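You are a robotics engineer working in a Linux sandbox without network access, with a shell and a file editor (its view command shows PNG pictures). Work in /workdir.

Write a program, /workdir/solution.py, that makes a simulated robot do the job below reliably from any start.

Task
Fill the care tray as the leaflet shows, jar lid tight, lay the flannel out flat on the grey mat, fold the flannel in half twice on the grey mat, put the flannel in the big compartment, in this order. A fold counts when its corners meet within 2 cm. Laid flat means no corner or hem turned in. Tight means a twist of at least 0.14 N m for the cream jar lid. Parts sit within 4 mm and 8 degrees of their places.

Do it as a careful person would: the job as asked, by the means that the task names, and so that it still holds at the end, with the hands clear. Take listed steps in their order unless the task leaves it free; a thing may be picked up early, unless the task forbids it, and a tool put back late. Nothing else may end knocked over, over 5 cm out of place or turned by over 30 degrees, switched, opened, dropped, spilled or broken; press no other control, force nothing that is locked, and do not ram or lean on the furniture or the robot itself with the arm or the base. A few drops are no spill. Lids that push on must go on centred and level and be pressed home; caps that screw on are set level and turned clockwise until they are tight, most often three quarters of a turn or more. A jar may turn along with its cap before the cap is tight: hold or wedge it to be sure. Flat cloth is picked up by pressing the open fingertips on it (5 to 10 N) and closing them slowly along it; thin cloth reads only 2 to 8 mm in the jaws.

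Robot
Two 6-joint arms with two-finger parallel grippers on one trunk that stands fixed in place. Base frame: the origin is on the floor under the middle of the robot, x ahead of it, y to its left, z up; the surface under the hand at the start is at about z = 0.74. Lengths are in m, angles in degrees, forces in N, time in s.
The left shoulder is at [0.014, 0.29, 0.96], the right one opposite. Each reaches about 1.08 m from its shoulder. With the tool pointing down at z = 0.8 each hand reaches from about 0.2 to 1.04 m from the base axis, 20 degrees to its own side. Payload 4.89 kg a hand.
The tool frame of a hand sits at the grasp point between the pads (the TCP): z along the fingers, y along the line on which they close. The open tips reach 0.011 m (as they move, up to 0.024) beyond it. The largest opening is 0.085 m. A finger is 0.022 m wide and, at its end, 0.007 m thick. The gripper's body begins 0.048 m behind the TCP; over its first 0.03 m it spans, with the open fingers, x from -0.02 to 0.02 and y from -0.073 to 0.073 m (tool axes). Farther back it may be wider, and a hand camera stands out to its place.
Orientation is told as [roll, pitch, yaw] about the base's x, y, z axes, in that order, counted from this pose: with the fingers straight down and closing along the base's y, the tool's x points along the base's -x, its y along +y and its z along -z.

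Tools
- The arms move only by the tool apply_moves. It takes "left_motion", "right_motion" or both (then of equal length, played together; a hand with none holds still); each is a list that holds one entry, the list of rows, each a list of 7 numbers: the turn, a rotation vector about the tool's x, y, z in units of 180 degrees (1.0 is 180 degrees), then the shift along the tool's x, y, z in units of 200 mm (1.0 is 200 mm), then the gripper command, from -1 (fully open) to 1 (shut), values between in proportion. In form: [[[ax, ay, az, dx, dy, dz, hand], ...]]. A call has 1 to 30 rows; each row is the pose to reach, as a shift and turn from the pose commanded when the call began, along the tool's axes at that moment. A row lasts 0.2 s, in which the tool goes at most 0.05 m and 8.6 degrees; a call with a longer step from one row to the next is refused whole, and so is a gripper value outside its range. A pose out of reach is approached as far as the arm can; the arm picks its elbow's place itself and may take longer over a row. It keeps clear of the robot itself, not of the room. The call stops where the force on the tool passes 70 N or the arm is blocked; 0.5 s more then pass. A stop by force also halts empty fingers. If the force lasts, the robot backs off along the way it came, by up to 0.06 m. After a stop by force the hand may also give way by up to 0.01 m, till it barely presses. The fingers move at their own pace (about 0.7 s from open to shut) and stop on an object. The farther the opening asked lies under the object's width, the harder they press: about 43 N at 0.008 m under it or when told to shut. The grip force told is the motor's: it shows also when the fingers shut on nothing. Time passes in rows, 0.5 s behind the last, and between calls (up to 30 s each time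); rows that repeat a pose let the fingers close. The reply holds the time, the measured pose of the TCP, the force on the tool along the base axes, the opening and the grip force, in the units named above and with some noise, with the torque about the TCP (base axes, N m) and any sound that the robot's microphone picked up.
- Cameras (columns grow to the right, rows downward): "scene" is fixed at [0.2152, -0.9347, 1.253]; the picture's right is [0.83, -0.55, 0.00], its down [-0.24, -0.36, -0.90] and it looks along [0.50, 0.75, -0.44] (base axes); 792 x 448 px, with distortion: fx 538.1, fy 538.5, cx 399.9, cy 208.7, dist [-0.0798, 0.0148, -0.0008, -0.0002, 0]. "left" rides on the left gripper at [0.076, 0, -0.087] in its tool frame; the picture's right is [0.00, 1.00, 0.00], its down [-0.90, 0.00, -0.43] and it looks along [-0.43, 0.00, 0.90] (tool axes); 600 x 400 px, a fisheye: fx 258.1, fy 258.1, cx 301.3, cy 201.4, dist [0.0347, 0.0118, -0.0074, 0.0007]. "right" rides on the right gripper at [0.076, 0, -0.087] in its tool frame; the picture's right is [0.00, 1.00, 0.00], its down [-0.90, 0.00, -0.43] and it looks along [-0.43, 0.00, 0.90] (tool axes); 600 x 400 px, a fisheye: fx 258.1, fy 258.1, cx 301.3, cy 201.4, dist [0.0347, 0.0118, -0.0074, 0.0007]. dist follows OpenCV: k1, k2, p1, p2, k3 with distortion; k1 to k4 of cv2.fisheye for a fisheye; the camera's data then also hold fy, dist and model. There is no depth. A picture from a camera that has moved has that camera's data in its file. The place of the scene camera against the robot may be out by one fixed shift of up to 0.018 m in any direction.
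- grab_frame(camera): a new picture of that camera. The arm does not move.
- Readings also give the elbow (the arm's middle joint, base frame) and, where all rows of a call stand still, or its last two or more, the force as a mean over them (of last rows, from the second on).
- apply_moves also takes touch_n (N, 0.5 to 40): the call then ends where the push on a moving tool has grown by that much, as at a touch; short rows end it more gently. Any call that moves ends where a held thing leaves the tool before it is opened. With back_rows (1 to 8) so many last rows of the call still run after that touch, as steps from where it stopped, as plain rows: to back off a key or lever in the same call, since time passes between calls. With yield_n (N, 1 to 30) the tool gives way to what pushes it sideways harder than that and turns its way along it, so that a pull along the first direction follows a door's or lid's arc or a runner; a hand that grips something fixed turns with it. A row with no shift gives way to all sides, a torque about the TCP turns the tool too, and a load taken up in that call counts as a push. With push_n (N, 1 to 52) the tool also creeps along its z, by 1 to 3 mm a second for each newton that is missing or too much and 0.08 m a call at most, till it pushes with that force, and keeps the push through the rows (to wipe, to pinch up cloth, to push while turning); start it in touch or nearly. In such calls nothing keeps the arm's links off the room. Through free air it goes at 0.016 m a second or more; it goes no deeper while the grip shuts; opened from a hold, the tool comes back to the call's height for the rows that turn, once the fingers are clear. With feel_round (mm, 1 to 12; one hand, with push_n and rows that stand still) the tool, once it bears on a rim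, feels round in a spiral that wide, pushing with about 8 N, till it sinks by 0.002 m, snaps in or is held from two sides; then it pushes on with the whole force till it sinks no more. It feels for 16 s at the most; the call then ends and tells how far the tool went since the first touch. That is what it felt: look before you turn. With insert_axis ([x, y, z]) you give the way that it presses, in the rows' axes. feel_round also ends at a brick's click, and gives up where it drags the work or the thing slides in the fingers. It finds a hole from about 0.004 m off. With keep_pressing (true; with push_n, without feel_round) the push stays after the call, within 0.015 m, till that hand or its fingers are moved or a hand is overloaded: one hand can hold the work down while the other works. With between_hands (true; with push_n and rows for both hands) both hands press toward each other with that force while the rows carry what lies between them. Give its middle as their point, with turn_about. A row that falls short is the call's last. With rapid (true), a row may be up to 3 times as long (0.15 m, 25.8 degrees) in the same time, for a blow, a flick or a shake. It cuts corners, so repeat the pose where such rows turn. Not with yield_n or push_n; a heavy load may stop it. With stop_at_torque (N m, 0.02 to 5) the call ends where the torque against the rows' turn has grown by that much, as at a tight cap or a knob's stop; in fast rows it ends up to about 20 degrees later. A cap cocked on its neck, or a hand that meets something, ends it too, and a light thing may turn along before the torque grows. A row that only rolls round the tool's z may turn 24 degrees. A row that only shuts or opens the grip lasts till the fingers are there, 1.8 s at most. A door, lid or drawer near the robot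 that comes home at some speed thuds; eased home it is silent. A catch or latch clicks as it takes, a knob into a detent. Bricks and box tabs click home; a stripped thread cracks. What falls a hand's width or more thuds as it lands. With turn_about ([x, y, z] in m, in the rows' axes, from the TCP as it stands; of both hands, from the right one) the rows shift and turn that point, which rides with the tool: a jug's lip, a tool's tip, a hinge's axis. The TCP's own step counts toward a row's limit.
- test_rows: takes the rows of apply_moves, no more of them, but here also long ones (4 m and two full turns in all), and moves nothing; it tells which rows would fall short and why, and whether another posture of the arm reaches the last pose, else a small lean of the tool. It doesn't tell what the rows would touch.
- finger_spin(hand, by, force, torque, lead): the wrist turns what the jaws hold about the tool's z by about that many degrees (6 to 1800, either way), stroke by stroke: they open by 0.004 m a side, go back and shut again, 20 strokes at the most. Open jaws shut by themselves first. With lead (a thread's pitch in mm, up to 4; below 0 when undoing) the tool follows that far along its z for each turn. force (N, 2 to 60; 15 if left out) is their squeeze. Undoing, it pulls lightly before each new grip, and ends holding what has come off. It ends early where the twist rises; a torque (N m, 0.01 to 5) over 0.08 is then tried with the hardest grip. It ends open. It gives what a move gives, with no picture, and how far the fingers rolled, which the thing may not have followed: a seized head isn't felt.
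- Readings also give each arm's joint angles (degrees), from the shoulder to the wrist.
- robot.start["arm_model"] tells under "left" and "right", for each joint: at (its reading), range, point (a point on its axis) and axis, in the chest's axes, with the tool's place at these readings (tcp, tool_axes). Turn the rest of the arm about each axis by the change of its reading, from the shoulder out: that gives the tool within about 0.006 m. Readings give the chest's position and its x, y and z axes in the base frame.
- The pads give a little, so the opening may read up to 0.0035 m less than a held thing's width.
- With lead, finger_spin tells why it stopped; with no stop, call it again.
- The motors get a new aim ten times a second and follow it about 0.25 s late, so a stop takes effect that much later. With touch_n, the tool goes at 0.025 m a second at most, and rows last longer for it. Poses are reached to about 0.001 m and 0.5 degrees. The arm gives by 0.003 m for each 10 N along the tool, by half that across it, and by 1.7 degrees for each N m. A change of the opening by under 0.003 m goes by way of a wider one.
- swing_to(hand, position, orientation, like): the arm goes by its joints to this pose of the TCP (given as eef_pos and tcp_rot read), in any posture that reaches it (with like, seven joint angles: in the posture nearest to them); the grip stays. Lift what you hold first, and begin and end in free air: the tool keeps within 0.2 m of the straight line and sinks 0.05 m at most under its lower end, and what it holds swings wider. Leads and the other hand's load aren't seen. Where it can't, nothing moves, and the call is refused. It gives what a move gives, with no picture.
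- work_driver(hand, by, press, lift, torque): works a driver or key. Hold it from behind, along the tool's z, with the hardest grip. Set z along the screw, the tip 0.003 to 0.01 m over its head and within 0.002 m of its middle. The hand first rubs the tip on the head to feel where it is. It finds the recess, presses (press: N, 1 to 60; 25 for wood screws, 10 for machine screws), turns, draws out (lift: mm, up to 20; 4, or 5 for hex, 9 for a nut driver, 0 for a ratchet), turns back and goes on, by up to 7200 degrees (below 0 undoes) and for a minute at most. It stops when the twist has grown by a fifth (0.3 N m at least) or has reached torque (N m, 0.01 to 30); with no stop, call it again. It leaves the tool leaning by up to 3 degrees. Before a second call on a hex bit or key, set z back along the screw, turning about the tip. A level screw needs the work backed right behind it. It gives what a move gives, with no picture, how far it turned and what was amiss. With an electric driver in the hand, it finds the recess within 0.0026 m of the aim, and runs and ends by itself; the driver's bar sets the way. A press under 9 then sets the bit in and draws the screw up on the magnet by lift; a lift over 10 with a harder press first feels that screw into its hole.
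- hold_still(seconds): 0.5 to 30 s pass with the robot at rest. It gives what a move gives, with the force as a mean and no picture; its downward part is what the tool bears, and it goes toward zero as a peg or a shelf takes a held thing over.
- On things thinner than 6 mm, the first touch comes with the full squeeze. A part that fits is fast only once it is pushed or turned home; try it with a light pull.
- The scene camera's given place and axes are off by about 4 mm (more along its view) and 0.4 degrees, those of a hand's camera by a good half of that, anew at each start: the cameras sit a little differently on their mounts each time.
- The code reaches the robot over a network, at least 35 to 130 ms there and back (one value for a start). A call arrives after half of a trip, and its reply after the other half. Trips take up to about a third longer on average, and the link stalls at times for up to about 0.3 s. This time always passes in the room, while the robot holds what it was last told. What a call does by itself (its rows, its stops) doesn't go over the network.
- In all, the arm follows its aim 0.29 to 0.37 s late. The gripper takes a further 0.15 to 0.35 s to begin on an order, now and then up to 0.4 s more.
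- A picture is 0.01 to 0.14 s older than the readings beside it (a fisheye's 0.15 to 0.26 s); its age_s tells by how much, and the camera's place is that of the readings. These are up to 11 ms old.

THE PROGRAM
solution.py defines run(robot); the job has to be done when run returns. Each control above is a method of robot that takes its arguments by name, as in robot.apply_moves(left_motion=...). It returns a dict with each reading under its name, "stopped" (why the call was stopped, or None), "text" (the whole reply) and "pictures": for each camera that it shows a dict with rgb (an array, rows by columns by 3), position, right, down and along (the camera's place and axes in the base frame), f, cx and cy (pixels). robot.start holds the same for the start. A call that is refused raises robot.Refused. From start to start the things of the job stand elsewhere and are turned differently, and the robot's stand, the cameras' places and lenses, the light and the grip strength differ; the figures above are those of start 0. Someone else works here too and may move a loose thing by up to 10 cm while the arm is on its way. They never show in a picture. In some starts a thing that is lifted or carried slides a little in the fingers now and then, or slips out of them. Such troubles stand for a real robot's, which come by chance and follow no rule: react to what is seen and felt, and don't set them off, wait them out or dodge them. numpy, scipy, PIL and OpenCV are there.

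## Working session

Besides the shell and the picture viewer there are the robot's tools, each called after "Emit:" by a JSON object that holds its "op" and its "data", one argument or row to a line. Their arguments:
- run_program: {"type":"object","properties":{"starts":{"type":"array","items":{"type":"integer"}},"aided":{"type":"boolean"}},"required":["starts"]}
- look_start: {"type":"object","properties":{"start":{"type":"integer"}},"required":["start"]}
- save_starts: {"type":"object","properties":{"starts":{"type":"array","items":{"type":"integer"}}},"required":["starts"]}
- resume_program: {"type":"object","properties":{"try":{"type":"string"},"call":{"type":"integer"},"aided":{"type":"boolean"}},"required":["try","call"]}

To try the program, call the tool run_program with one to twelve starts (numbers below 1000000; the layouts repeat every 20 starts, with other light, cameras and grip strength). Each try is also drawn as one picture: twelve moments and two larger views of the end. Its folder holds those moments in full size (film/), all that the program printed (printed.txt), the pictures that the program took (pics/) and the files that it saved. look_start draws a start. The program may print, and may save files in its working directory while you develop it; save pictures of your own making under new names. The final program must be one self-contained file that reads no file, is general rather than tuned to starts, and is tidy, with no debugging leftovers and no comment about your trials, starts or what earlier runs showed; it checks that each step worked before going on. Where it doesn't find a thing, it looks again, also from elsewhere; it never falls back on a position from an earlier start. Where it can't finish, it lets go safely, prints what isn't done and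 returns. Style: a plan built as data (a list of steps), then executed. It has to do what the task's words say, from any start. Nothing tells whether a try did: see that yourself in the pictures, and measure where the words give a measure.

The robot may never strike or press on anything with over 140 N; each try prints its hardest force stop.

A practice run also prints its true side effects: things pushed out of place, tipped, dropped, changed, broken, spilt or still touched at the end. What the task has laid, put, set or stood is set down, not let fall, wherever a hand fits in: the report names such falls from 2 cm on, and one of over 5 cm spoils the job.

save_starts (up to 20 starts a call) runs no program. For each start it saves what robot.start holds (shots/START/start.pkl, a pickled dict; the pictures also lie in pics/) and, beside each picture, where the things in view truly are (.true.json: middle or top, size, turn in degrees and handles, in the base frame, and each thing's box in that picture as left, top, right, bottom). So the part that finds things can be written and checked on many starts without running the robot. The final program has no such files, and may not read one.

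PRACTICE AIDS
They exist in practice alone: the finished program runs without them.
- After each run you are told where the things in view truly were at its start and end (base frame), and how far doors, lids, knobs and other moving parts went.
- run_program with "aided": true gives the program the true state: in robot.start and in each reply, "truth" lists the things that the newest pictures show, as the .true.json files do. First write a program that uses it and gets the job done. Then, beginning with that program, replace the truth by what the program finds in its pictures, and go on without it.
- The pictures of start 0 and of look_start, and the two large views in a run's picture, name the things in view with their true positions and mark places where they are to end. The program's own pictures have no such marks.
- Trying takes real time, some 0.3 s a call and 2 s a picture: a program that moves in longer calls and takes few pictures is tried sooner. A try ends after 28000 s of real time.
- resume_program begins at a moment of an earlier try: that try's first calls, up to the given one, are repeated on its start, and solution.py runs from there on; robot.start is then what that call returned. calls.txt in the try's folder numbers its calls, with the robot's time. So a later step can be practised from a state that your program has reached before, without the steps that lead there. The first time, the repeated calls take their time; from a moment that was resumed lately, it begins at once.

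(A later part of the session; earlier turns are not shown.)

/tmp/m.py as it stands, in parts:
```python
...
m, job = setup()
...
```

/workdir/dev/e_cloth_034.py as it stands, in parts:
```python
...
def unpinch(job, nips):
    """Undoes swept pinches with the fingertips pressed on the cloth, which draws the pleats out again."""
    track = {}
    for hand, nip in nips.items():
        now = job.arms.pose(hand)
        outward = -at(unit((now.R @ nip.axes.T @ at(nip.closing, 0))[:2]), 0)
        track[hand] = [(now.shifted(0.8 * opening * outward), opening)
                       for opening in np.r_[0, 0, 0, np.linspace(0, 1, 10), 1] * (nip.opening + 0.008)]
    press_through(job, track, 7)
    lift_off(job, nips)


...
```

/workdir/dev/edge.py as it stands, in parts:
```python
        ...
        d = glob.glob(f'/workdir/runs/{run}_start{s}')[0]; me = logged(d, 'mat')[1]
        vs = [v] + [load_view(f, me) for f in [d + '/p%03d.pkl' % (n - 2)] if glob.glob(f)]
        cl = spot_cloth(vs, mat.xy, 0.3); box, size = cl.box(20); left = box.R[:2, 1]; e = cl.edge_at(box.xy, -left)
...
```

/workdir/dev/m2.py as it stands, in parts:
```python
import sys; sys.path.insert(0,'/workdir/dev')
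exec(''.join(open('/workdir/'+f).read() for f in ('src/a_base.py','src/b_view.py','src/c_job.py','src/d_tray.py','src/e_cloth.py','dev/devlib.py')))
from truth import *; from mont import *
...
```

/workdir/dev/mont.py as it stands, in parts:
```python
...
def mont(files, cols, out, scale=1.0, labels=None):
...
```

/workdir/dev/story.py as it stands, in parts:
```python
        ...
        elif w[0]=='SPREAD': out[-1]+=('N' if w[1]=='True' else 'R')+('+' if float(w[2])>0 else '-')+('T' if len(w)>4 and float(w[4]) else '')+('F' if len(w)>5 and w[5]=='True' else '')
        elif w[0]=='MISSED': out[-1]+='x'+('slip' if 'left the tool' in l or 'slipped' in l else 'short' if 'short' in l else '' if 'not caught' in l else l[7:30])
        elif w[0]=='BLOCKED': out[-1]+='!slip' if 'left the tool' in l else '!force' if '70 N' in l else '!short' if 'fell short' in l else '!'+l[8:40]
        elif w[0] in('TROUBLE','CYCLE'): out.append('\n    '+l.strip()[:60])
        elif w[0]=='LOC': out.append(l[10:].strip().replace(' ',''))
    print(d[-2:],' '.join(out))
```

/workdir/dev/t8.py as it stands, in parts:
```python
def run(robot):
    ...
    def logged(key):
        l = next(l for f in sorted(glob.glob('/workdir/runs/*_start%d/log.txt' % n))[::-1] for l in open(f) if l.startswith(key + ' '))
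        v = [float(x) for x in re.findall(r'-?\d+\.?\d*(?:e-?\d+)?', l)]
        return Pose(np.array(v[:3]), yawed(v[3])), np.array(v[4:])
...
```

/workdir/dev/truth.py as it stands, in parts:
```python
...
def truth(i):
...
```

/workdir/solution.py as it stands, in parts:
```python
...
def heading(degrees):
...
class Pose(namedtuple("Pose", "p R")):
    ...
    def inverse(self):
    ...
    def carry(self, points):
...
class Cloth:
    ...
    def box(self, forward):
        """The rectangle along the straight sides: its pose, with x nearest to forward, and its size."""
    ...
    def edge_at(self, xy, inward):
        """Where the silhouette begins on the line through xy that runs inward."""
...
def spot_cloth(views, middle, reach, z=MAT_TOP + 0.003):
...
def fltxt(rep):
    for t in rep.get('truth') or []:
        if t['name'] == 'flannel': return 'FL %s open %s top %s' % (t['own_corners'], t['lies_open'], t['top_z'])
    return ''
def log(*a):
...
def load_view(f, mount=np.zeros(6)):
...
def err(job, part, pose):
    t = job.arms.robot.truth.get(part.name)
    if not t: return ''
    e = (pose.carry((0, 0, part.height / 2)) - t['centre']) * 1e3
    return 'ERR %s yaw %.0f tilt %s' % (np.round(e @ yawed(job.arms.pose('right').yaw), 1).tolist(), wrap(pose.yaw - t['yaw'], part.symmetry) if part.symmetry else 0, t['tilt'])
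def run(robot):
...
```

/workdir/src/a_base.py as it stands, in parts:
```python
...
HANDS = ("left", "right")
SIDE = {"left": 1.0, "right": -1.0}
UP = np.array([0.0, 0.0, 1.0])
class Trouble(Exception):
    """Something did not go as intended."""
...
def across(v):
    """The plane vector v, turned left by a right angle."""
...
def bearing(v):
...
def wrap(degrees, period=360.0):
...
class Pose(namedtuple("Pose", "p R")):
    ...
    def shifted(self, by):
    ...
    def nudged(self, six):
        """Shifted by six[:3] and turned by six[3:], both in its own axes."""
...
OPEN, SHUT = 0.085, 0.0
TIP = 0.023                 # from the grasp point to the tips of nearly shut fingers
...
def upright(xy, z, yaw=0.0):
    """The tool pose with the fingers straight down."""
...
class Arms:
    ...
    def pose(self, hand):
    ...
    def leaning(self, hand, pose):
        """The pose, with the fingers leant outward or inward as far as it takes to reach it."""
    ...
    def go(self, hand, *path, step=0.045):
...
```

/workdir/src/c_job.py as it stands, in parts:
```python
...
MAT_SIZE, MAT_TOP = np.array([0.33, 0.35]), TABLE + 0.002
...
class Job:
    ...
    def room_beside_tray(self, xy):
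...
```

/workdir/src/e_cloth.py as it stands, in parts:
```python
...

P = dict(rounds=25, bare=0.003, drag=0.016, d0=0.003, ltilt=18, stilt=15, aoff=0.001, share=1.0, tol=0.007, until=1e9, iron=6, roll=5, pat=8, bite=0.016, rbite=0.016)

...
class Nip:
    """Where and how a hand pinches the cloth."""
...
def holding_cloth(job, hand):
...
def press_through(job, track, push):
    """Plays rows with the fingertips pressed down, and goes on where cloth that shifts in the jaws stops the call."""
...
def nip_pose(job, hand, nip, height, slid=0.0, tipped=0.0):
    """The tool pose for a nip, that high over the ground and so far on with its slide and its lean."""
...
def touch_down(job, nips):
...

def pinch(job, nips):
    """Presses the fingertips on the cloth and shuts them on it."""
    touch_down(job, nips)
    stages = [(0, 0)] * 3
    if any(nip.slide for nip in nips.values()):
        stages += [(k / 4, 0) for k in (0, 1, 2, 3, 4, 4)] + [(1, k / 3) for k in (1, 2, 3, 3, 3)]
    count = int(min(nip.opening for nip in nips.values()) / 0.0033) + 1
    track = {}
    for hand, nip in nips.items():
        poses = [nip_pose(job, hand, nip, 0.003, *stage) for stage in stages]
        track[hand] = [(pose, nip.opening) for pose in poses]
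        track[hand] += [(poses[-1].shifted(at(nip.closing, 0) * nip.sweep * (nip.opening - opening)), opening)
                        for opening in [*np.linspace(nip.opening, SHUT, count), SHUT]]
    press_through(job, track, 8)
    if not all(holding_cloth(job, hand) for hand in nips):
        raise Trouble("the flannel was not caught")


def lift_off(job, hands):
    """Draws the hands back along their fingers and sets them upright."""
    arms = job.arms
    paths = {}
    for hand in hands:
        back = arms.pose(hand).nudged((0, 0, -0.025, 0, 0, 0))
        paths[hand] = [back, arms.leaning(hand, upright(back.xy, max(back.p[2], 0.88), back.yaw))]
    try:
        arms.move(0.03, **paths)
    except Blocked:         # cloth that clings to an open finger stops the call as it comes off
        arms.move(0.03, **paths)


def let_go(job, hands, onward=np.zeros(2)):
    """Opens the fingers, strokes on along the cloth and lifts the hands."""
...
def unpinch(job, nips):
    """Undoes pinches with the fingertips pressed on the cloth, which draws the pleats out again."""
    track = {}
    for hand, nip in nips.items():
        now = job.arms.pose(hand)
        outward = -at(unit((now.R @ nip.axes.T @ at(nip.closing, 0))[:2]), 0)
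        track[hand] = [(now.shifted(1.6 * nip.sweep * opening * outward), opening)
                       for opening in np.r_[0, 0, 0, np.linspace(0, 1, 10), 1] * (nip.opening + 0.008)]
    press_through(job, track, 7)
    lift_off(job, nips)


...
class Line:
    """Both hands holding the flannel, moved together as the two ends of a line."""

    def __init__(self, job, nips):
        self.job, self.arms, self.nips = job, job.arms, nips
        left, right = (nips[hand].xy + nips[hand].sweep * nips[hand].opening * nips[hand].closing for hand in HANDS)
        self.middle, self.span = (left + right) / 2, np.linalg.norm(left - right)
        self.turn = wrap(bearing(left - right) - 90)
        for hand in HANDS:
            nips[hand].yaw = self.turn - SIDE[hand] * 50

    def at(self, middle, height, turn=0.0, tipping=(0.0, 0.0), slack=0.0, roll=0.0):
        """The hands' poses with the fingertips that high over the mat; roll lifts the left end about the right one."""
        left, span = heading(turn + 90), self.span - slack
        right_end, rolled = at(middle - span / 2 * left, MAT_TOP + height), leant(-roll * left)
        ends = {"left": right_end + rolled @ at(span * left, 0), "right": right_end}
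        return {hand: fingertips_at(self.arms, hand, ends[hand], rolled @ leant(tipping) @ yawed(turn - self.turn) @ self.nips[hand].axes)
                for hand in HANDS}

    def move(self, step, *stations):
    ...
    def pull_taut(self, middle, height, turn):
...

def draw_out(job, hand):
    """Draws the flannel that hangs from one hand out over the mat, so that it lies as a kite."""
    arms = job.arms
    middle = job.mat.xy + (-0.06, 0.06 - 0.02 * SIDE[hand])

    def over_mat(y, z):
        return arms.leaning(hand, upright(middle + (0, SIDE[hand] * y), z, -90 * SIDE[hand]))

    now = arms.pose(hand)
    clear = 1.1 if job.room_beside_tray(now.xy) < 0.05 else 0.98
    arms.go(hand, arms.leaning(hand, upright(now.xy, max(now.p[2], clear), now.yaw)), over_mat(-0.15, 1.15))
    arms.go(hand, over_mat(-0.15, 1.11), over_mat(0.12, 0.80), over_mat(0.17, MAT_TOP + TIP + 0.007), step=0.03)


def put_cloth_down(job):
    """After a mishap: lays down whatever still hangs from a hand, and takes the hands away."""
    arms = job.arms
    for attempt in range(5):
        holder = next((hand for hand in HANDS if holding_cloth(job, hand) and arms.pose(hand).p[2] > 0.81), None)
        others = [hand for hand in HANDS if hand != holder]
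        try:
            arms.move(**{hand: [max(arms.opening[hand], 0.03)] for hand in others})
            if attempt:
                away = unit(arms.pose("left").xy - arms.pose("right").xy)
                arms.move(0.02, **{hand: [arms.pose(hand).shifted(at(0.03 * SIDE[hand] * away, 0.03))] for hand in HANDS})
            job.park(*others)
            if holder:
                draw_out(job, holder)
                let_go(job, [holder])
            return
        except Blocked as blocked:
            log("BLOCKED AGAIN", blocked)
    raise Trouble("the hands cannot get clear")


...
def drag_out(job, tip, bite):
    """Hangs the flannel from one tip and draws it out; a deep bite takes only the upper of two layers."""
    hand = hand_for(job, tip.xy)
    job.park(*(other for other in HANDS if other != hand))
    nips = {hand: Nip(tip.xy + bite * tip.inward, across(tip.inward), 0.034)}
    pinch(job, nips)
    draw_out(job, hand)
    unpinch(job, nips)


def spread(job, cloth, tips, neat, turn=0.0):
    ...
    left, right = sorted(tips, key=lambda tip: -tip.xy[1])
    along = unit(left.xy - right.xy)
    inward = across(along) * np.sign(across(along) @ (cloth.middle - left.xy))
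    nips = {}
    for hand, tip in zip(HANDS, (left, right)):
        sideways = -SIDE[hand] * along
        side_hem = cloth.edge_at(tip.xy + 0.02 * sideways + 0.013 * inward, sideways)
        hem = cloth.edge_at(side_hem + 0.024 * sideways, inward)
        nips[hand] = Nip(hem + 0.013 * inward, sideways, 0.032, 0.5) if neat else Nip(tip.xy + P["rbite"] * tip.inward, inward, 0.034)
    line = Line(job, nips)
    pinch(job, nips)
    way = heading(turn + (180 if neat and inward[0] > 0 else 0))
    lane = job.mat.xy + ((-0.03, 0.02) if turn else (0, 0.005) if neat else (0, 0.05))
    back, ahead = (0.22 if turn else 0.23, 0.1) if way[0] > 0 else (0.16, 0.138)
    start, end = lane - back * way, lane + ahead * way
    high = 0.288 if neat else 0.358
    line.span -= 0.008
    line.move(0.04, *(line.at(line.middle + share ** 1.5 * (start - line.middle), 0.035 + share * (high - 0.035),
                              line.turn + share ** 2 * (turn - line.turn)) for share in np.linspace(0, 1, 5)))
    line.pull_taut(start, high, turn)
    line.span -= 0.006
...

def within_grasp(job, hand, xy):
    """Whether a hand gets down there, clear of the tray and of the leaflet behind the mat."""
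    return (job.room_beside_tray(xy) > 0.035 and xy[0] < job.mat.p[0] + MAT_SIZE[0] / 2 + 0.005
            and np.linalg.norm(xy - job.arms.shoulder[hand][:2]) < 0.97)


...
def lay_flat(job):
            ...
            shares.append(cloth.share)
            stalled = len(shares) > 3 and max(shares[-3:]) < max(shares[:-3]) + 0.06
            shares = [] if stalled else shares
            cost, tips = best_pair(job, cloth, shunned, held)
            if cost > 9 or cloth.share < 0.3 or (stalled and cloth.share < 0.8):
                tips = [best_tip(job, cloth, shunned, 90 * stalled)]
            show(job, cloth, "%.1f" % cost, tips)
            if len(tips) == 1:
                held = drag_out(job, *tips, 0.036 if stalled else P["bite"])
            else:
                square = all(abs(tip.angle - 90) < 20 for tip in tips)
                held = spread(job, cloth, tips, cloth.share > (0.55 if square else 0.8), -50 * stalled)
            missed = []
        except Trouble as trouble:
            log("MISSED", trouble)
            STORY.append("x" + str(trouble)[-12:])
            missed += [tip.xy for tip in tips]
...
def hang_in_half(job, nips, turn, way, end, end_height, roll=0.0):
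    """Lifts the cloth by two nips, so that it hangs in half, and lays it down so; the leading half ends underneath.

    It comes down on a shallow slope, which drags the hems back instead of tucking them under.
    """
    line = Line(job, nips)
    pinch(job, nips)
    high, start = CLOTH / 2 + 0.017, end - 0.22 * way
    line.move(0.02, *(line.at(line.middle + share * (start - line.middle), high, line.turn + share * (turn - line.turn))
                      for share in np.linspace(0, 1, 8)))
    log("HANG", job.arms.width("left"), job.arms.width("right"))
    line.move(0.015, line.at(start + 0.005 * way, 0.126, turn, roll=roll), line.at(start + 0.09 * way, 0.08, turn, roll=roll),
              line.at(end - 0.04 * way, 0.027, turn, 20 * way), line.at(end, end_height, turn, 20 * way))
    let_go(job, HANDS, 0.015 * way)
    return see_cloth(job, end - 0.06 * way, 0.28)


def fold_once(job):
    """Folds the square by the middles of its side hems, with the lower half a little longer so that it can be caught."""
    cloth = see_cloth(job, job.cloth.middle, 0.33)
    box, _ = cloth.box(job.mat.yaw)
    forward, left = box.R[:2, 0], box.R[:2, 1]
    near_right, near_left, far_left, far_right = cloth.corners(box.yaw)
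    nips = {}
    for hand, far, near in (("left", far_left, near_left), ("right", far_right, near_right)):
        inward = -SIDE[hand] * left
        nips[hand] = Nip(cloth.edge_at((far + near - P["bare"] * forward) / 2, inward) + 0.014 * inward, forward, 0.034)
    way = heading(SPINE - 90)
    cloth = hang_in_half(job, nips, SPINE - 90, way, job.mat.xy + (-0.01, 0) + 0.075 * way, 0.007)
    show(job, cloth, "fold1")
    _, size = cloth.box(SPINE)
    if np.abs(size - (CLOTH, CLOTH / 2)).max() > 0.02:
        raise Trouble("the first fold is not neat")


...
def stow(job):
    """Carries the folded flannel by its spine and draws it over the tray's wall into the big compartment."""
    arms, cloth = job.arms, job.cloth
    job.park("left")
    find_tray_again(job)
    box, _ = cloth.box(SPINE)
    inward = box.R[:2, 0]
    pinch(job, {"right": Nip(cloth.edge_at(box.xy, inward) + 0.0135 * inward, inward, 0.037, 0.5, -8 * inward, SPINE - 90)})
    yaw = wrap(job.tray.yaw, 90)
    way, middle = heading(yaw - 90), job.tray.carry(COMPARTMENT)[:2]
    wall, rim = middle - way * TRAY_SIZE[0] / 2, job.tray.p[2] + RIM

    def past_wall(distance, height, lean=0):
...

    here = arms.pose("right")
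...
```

View /workdir/view/a.png

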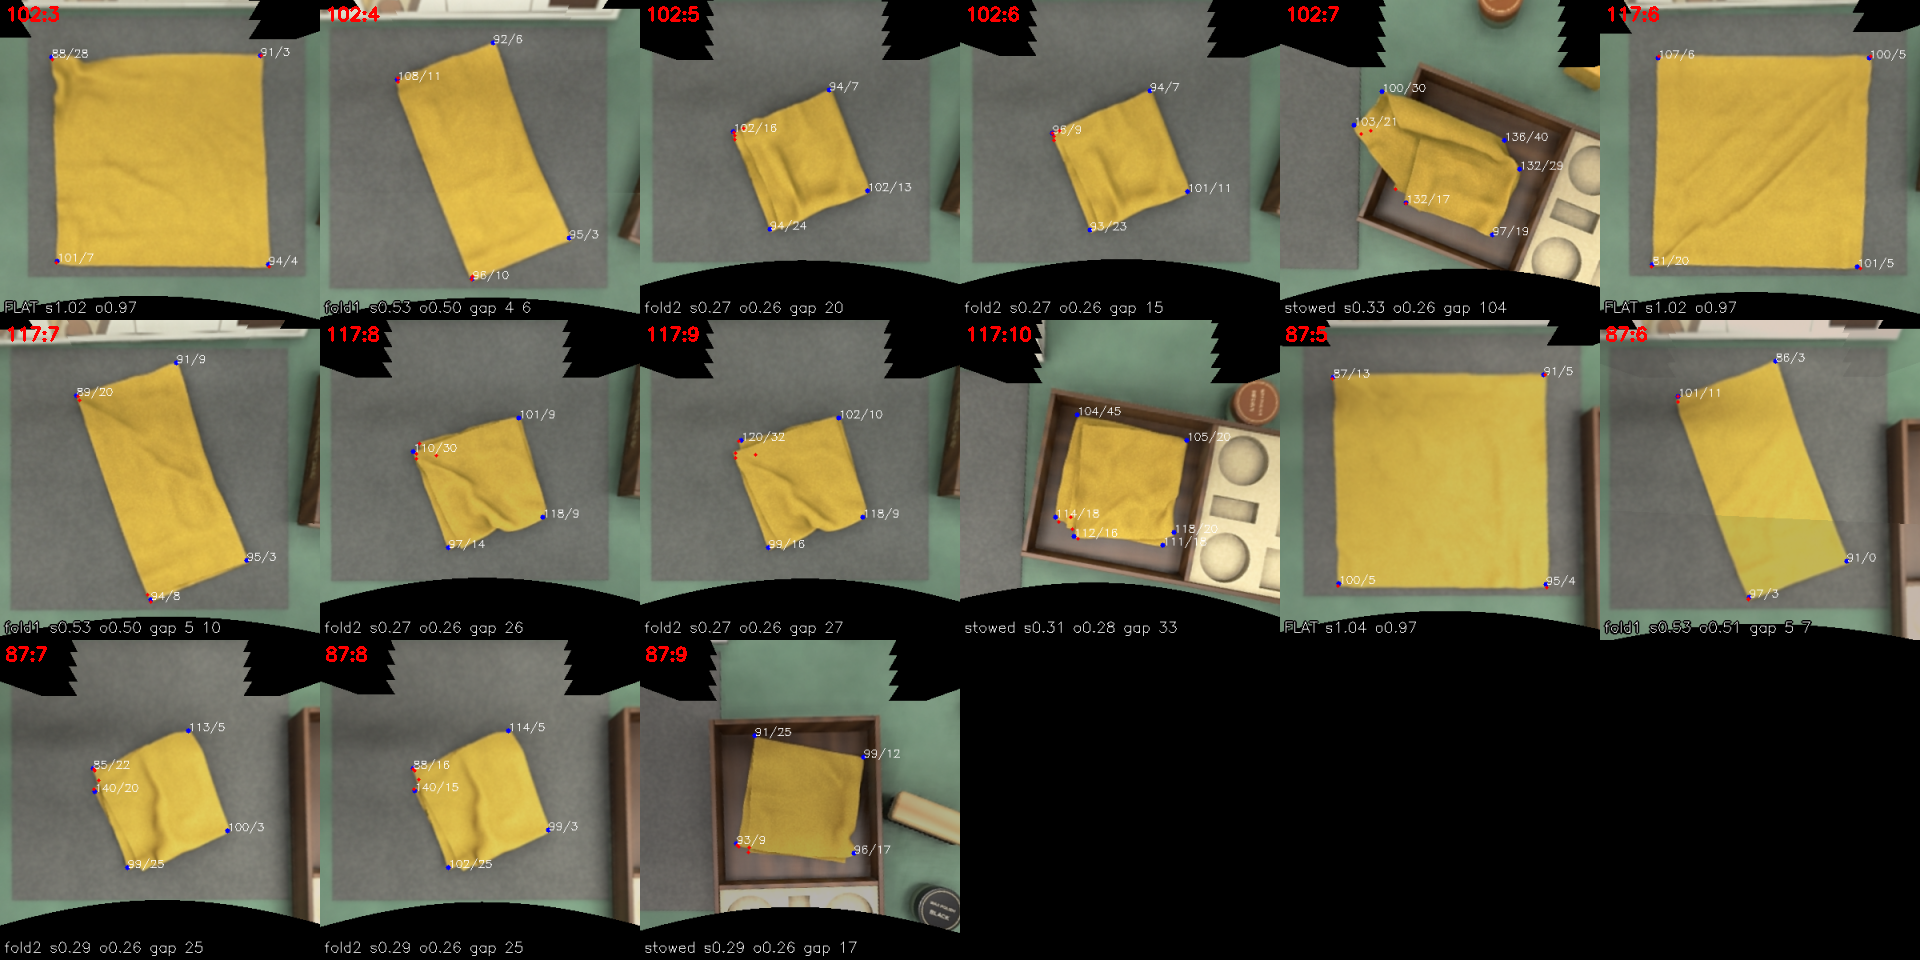

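```bash
cd /workdir; cat > /tmp/an2.py <<'EOF'
import sys, glob, re, pickle; sys.path.insert(0,'/workdir'); sys.path.insert(0,'/workdir/dev')
from solution import *
from mont import mont
fs=[]; lab=[]
for d in sorted(sum((glob.glob('/workdir/runs/%s_start*'%r) for r in sys.argv[1:]),[])):
    L=open(d+'/log.txt').read().split('\n')
    prev=None; k=-1; cyc=0; done=False
    for l in L:
        if l.startswith('CYCLE'): cyc+=1
        if l.startswith('CYCLE True'): break
        if l.startswith('SPREAD'):
            prev=l.split()
            if prev[1]=='True': done=True
        if l.startswith('SHOW'):
            k+=1; w=l.split()
            if prev and prev[1]=='False' and cyc==1 and not done:
                fs.append(d+'/c%02d.png'%k); lab.append('%s:%s sp%.0f'%(d[15:17],d[23:],float(prev[3])*1e3))
            prev=None
print(len(fs)); mont(fs[:54],9,'/workdir/view/a.png',0.53,lab)
EOF
python3 /tmp/an2.py 032 034 046
```

```text
55
```

View /workdir/view/a.png

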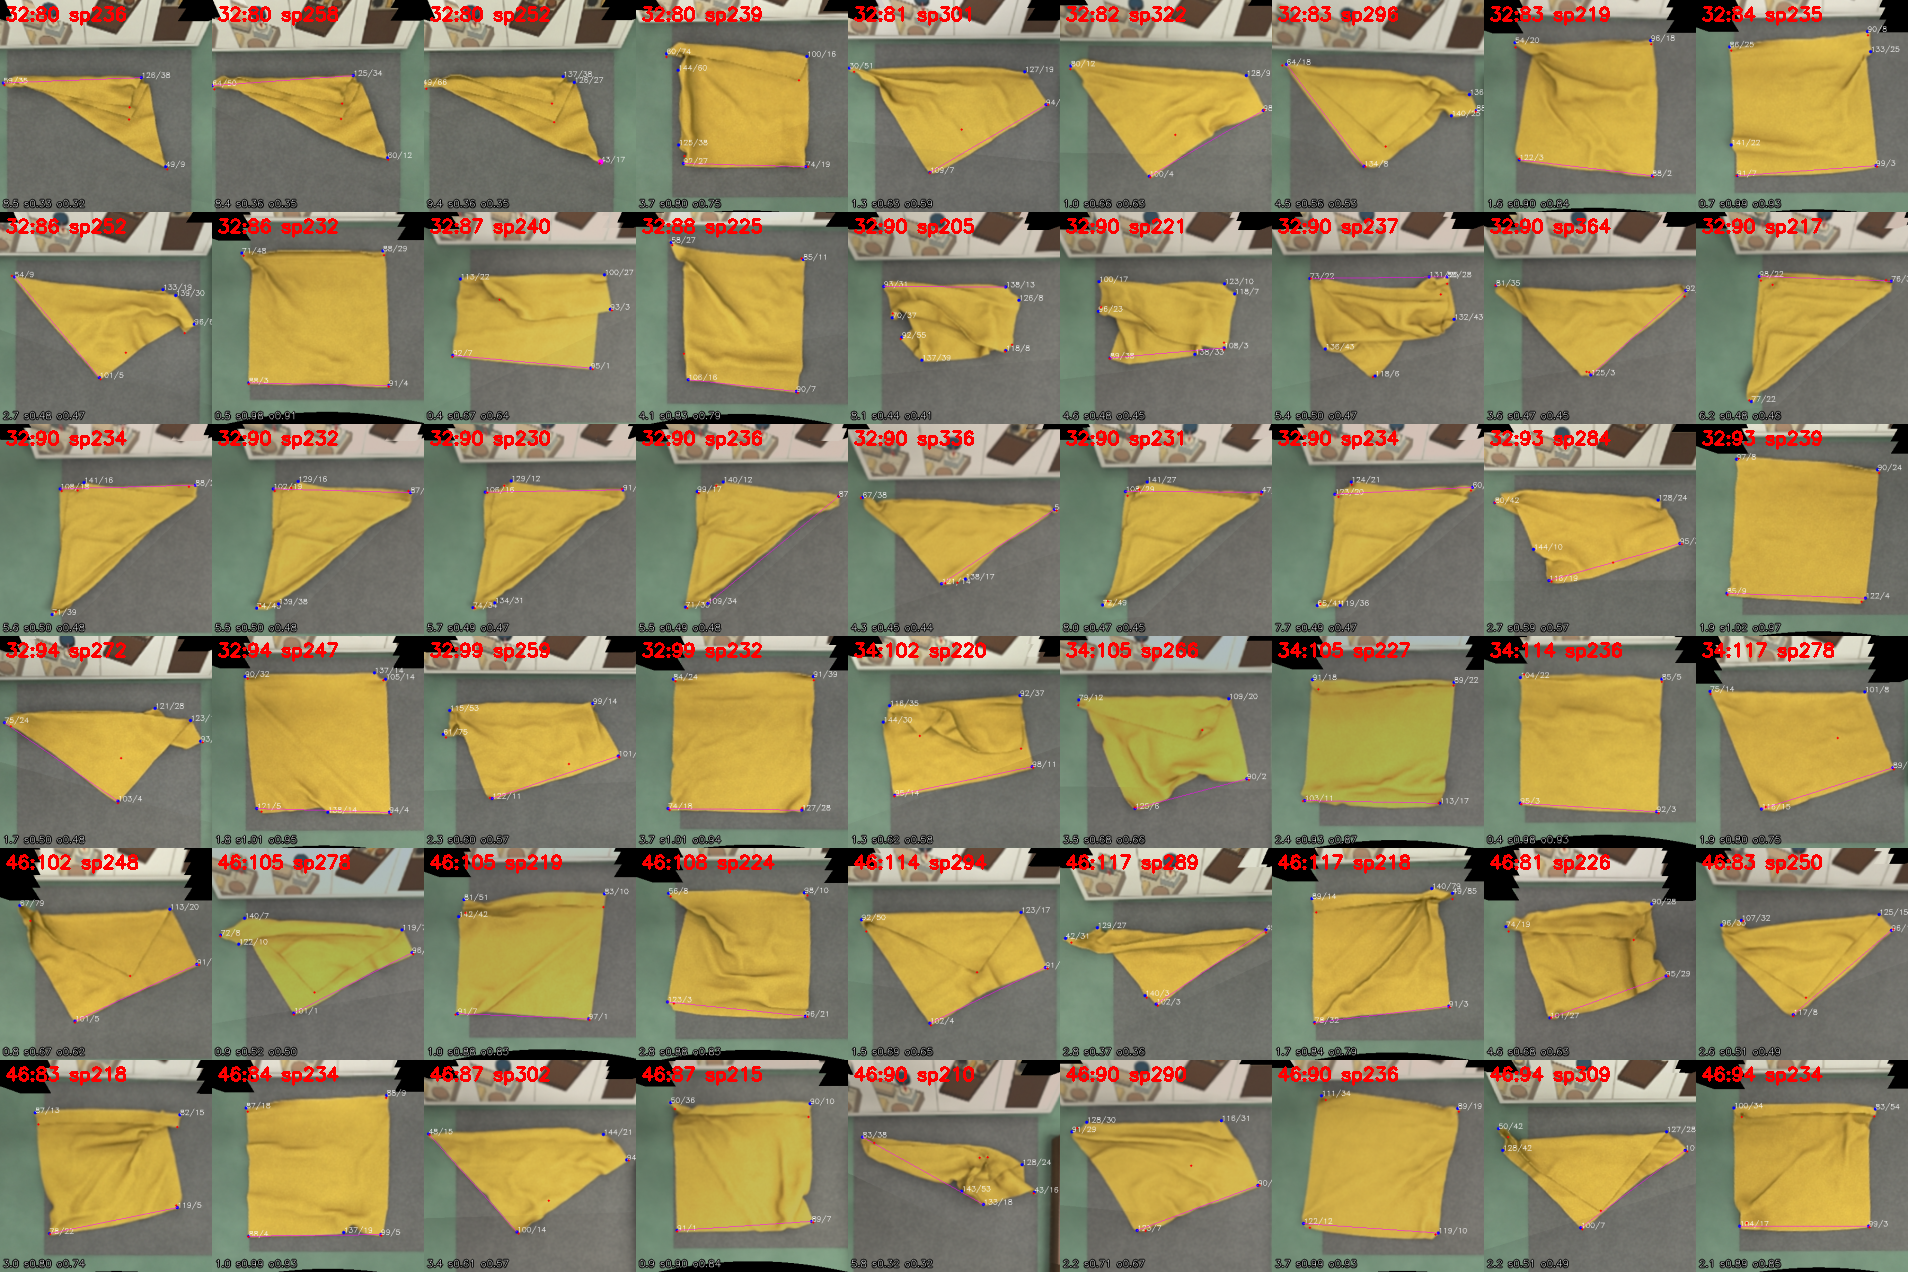

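```bash
cd /workdir; cat > /tmp/an3.py <<'EOF'
import sys, glob, re, pickle; sys.path.insert(0,'/workdir'); sys.path.insert(0,'/workdir/dev')
from solution import *
for d in sorted(sum((glob.glob('/workdir/runs/%s_start*'%r) for r in sys.argv[1:]),[])):
    L=open(d+'/log.txt').read().split('\n')
    v=[float(x) for x in re.findall(r'-?\d+\.?\d*(?:e-?\d+)?', next(l for l in L if l.startswith('mat ')))]
    pics=[]
    for l in L:
        m=re.match(r'#(\d+) pic (\w+)',l)
        if m: pics.append(int(m.group(1)))
        if l.startswith('SHOW') and ' fold1 ' in l:
            ids=[p for p in pics[-3:] if p>=pics[-1]-3]
            views=[load_view(d+'/p%03d.pkl'%p, np.array(v[4:])) for p in ids]
            T=np.array(views[-1].truth['flannel']['own_corners'])
            cl=spot_cloth(views, T[:,:2].mean(0)+0.06*heading(-70), 0.3); box,size=cl.box(20)
            loc=box.inverse().carry(T); out=[]
            for s in (-1,1):
                p=loc[loc[:,0]*s>0]; p=p[np.argsort(p[:,2])]; out.append((p[0,1]-p[1,1], size[1]/2-p[0,1]))
            left=box.R[:2,1]; w=(cl.edge_at(box.xy,-left)-cl.edge_at(box.xy,left))@left
            print(d[14:], 'size',np.round(size*1e3,1),'wmid %.1f'%(w*1e3),'b',np.round([o[0]*1e3 for o in out]),'edge-bottom',np.round([o[1]*1e3 for o in out]), 'yaw %.0f'%box.yaw)
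EOF
python3 /tmp/an3.py 032 034 046
```

```text
032_start80 size [267.6 133.3] wmid 134.2 b [ 4. -3.] edge-bottom [4. 7.] yaw 20
032_start81 size [270.3 133.3] wmid 134.6 b [-1.  0.] edge-bottom [1. 3.] yaw 20
032_start82 size [265.9 131.3] wmid 129.8 b [-3. -4.] edge-bottom [4. 6.] yaw 20
032_start82 size [267.8 130.5] wmid 130.4 b [-1. -0.] edge-bottom [3. 5.] yaw 19
032_start83 size [269.3 131.2] wmid 131.3 b [  4. -10.] edge-bottom [ 4. 17.] yaw 21
032_start84 size [269.8 133.2] wmid 134.3 b [ 0. -2.] edge-bottom [5. 4.] yaw 20
032_start86 size [267.3 131. ] wmid 131.1 b [1. 2.] edge-bottom [-0.  2.] yaw 20
032_start86 size [267.3 130.2] wmid 122.8 b [-0. -5.] edge-bottom [ 6. 11.] yaw 20
032_start88 size [268.5 132.7] wmid 133.2 b [-1. -1.] edge-bottom [6. 5.] yaw 19
032_start88 size [266.5 131.8] wmid 132.6 b [-9. -3.] edge-bottom [12.  7.] yaw 20
032_start93 size [269.4 131.9] wmid 132.4 b [-0.  2.] edge-bottom [6. 4.] yaw 20
032_start94 size [266.9 131.8] wmid 131.0 b [ 1. 13.] edge-bottom [4. 5.] yaw 20
032_start99 size [267.  131.6] wmid 130.8 b [  3. -12.] edge-bottom [ 4. 16.] yaw 20
034_start102 size [268.4 132.6] wmid 131.3 b [-1. -2.] edge-bottom [4. 7.] yaw 20
034_start106 size [269.2 133. ] wmid 133.9 b [ 4. -2.] edge-bottom [3. 3.] yaw 20
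034_start108 size [269.5 132.2] wmid 131.7 b [ -0. -23.] edge-bottom [ 3. 25.] yaw 20
034_start110 size [265.5 132. ] wmid 129.3 b [-1.  1.] edge-bottom [7. 5.] yaw 20
034_start114 size [270.4 133.1] wmid 133.2 b [23. -6.] edge-bottom [ 4. 10.] yaw 19
034_start117 size [268.6 133.1] wmid 133.2 b [0. 8.] edge-bottom [3. 9.] yaw 20
034_start119 size [266.  132.7] wmid 132.0 b [-2. -2.] edge-bottom [5. 5.] yaw 20
046_start102 size [267.  132.2] wmid 131.8 b [-2. -2.] edge-bottom [4. 8.] yaw 22
046_start117 size [268.4 130.9] wmid 130.0 b [-1. -0.] edge-bottom [3. 4.] yaw 20
046_start87 size [266.7 133.2] wmid 133.5 b [ 0. -2.] edge-bottom [2. 6.] yaw 20
```

```bash
cd /workdir; python3 - <<'EOF'
s = open('src/e_cloth.py').read()
def rep(a, b, n=1):
    global s
    assert s.count(a) == n, (a, s.count(a))
    s = s.replace(a, b)
def between(a, b, new):
    global s
    i = s.index(a); j = s.index(b, i) if b else len(s)
    s = s[:i] + new + s[j:]
between('P = dict(', '\n', 'P = dict(rounds=25, bare=0.009, drag=0.007, d0=0.0065, ltilt=32, stilt=15, aoff=0.001, share=1.0, tol=0.007, until=1e9, iron=6, roll=3, pat=8, inner=0.035)')
between('def pinch(', 'def lift_off', '''def nip_rows(job, nips):
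    """The rows in which pressed fingertips slide, lean and shut."""
    stages = [(0, 0)] * 3
    if any(nip.slide for nip in nips.values()):
        stages += [(k / 3, 0) for k in (1, 2, 3, 3)] + [(1, k / 5) for k in (1, 2, 3, 4, 5, 5, 5)]
    count = min(int(min(nip.opening for nip in nips.values()) / 0.0033) + 1, 15)
    track = {}
    for hand, nip in nips.items():
        poses = [nip_pose(job, hand, nip, 0.003, *stage) for stage in stages]
        track[hand] = [(pose, nip.opening) for pose in poses]
        track[hand] += [(poses[-1].shifted(at(nip.closing, 0) * nip.sweep * (nip.opening - opening)), opening)
                        for opening in [*np.linspace(nip.opening, SHUT, count), SHUT]]
    return track


def pinch(job, nips):
    """Presses the fingertips on the cloth and shuts them on it; a hand that catches nothing tries again, wider."""
    for _ in range(3):
        touch_down(job, nips)
        press_through(job, nip_rows(job, nips), 8)
        nips = {hand: nip for hand, nip in nips.items() if not holding_cloth(job, hand)}
        if not nips:
            return
        log("AGAIN", list(nips))
        job.arms.move(0.02, **{hand: [job.arms.pose(hand).shifted(0.02 * UP)] for hand in nips})
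        for nip in nips.values():
            nip.xy, nip.opening = nip.xy + 0.006 * nip.sweep * nip.closing, nip.opening + 0.006
    raise Trouble("the flannel was not caught")


''')
rep('back = arms.pose(hand).nudged((0, 0, -0.025, 0, 0, 0))', 'back = arms.leaning(hand, arms.pose(hand).nudged((0, 0, -0.025, 0, 0, 0)))')
rep('''    """Both hands holding the flannel, moved together as the two ends of a line."""

    def __init__(self, job, nips):
        self.job, self.arms, self.nips = job, job.arms, nips
        left, right = (nips[hand].xy + nips[hand].sweep * nips[hand].opening * nips[hand].closing for hand in HANDS)
        self.middle, self.span = (left + right) / 2, np.linalg.norm(left - right)
        self.turn = wrap(bearing(left - right) - 90)
        for hand in HANDS:
            nips[hand].yaw = self.turn - SIDE[hand] * 50
''', '''    """Both hands take hold of the flannel and then move together, as the two ends of a line."""

    def __init__(self, job, nips):
        self.job, self.arms, self.nips = job, job.arms, nips
        for hand in HANDS:
            nips[hand].yaw = wrap(bearing(nips["left"].xy - nips["right"].xy) - 90) - SIDE[hand] * 50
        pinch(job, nips)
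        left, right = (nips[hand].xy + nips[hand].sweep * nips[hand].opening * nips[hand].closing for hand in HANDS)
        self.middle, self.span = (left + right) / 2, np.linalg.norm(left - right)
        self.turn = wrap(bearing(left - right) - 90)
''')
rep('''    line = Line(job, nips)
    pinch(job, nips)
''', '''    line = Line(job, nips)
''', 2)
between('def draw_out(', 'def put_cloth_down', '''def draw_out(job, hand):
    """Draws the flannel that hangs from one hand out over the mat, so that it lies as a kite, and lets it go."""
    arms = job.arms

    def over_mat(x, y, height):
        place = job.mat.xy + (x, 0.06 + SIDE[hand] * y)
        return arms.leaning(hand, upright(place, MAT_TOP + TIP + height, -90 * SIDE[hand]))

    now = arms.pose(hand)
    clear = 1.1 if job.room_beside_tray(now.xy) < 0.05 else 0.98
    arms.go(hand, arms.leaning(hand, upright(now.xy, max(now.p[2], clear), now.yaw)), over_mat(-0.26, -0.15, 0.385))
    arms.go(hand, over_mat(-0.26, -0.15, 0.355), over_mat(-0.13, -0.16, 0.318), over_mat(-0.07, -0.11, 0.275),
            over_mat(-0.06, 0.1, 0.045), over_mat(-0.06, 0.15, 0.007), step=0.035)
    let_go(job, [hand])


''')
rep('''                draw_out(job, holder)
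                let_go(job, [holder])
''', '''                draw_out(job, holder)
''')
rep('''    nips = {hand: Nip(tip.xy + bite * tip.inward, across(tip.inward), 0.034)}
    pinch(job, nips)
    draw_out(job, hand)
    unpinch(job, nips)
''', '''    pinch(job, {hand: Nip(tip.xy + bite * tip.inward, across(tip.inward), 0.034)})
    draw_out(job, hand)
''')
rep('0.036 if stalled else P["bite"]', '0.036 if stalled else 0.016')
rep('P["rbite"]', '0.016')
between('    lane = job.mat.xy + ((-0.03', 'def within_grasp', '''    lane = job.mat.xy + ((-0.03, 0.02) if turn else (0, 0.005) if neat else (0, 0.04))
    if way[0] < 0:
        back, ahead = 0.16, 0.135
    else:
        back, ahead = 0.22 if turn else min(0.26 if neat else 0.33, lane[0] - 0.35), 0.1 if neat else 0.115
    start, end, length = lane - back * way, lane + ahead * way, back + ahead
    ramp = [(0.0, 0.258), (length - 0.255, 0.228)] if neat else [(0.0, 0.28), (length - 0.17, 0.155)]
    high = ramp[0][1] + (0.03 if neat else 0.05)
    line.span -= 0.008
    line.move(0.04, *(line.at(line.middle + share ** 1.5 * (start - line.middle), 0.035 + share * (high - 0.035),
                              line.turn + share ** 2 * (turn - line.turn)) for share in np.linspace(0, 1, 5)))
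    line.pull_taut(start, high, turn)
    line.span -= 0.006
    line.move(0.03, *(line.at(start + distance * way, height, turn) for distance, height in ramp),
              line.at(end - 0.05 * way, 0.03, turn), line.at(end, 0.004, turn))
    log("SPREAD", neat, way[0], line.span, turn)
    places = [job.arms.pose(hand).xy for hand in HANDS]
    if neat:
        unpinch(job, nips)
    else:
        let_go(job, HANDS)
    return places


''')
rep('"""Undoes pinches with', '"""Undoes swept pinches with')
rep('1.6 * nip.sweep * opening * outward', '0.8 * opening * outward')
rep('end - 0.22 * way', 'end - 0.21 * way')
rep('+ 0.075 * way, 0.007)', '+ 0.062 * way, 0.007)')
rep('cloth.edge_at(box.xy, inward) + 0.0135 * inward, inward, 0.037,', 'cloth.edge_at(box.xy, inward) + (P["inner"] - 0.005) / 2 * inward, inward, P["inner"] + 0.005,')
open('src/e_cloth.py', 'w').write(s)
EOF
sed -i '/if n % 2/d; s/log(.CYCLE., P\[.bite.\])/log("CYCLE")/' dev/t6.py
sed -i "s/out\[-1\]+='x'+/out[-1]+='x'+/; s/        elif w\[0\]=='LOC'/        elif w[0]=='AGAIN' and \"'\" in l: out.append('again:'+''.join(x[0] for x in eval(l[6:])))\n        elif w[0]=='HANG': out.append('w%.1f,%.1f'%(float(w[1])*1e3,float(w[2])*1e3))\n        elif w[0]=='LOC'/" dev/story.py
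dev/mk t6; python3 /tmp/m.py 2>&1 | tail -32
```

```text
l 3 [0.763 0.308 0.766] [  0.   0. -65.] 0.034 
l 15 [0.763 0.308 0.766] [  0.   0. -65.] 0.002 {'push_n': 8}
l 16 [ 0.468 -0.045  1.15 ] [  0.   0. -90.] 0.002 
l 19 [0.668 0.255 0.772] [  0.   0. -90.] 0.002 
l 2 [0.668 0.255 0.772] [  0.   0. -90.] 0.03 
l 4 [0.668 0.255 0.88 ] [  0.   0. -90.] 0.03 
--
l 14 [0.619 0.336 0.863] [  0.   0. -84.] 0.034 
r 14 [0.643 0.057 0.865] [ 0.  0. 96.] 0.034 
l 3 [0.619 0.336 0.78 ] [  0.   0. -84.] 0.034 
r 3 [0.643 0.057 0.782] [ 0.  0. 96.] 0.034 
l 3 [0.619 0.336 0.766] [  0.   0. -84.] 0.034 
r 3 [0.643 0.057 0.768] [ 0.  0. 96.] 0.034 
l 15 [0.619 0.336 0.766] [  0.   0. -84.] 0.002 {'push_n': 8}
r 15 [0.643 0.057 0.768] [ 0.  0. 96.] 0.002 {'push_n': 8}
l 14 [0.398 0.221 1.095] [  0.   0. -89.] 0.002 
r 14 [ 0.398 -0.051  1.095] [ 0.  0. 91.] 0.002 
l 25 [0.398 0.27  1.095] [  0.   0. -89.] 0.002 {'touch_n': 2.5}
r 25 [ 0.398 -0.1    1.095] [ 0.  0. 91.] 0.002 {'touch_n': 2.5}
l 1 [0.398 0.27  1.095] [  0.   0. -89.] 0.002 {'touch_n': 2.5}
r 1 [ 0.398 -0.1    1.095] [ 0.  0. 91.] 0.002 {'touch_n': 2.5}
l 21 [0.843 0.267 0.769] [  0.   0. -89.] 0.002 
r 21 [ 0.843 -0.097  0.769] [ 0.  0. 91.] 0.002 
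l 2 [0.843 0.267 0.769] [  0.   0. -89.] 0.03 
r 2 [ 0.843 -0.097  0.769] [ 0.  0. 91.] 0.03 
l 4 [0.843 0.267 0.88 ] [  0.   0. -89.] 0.03 
r 4 [ 0.843 -0.097  0.88 ] [ 0.  0. 91.] 0.03 
--
False
ok
the first fold is not neat
ok
```

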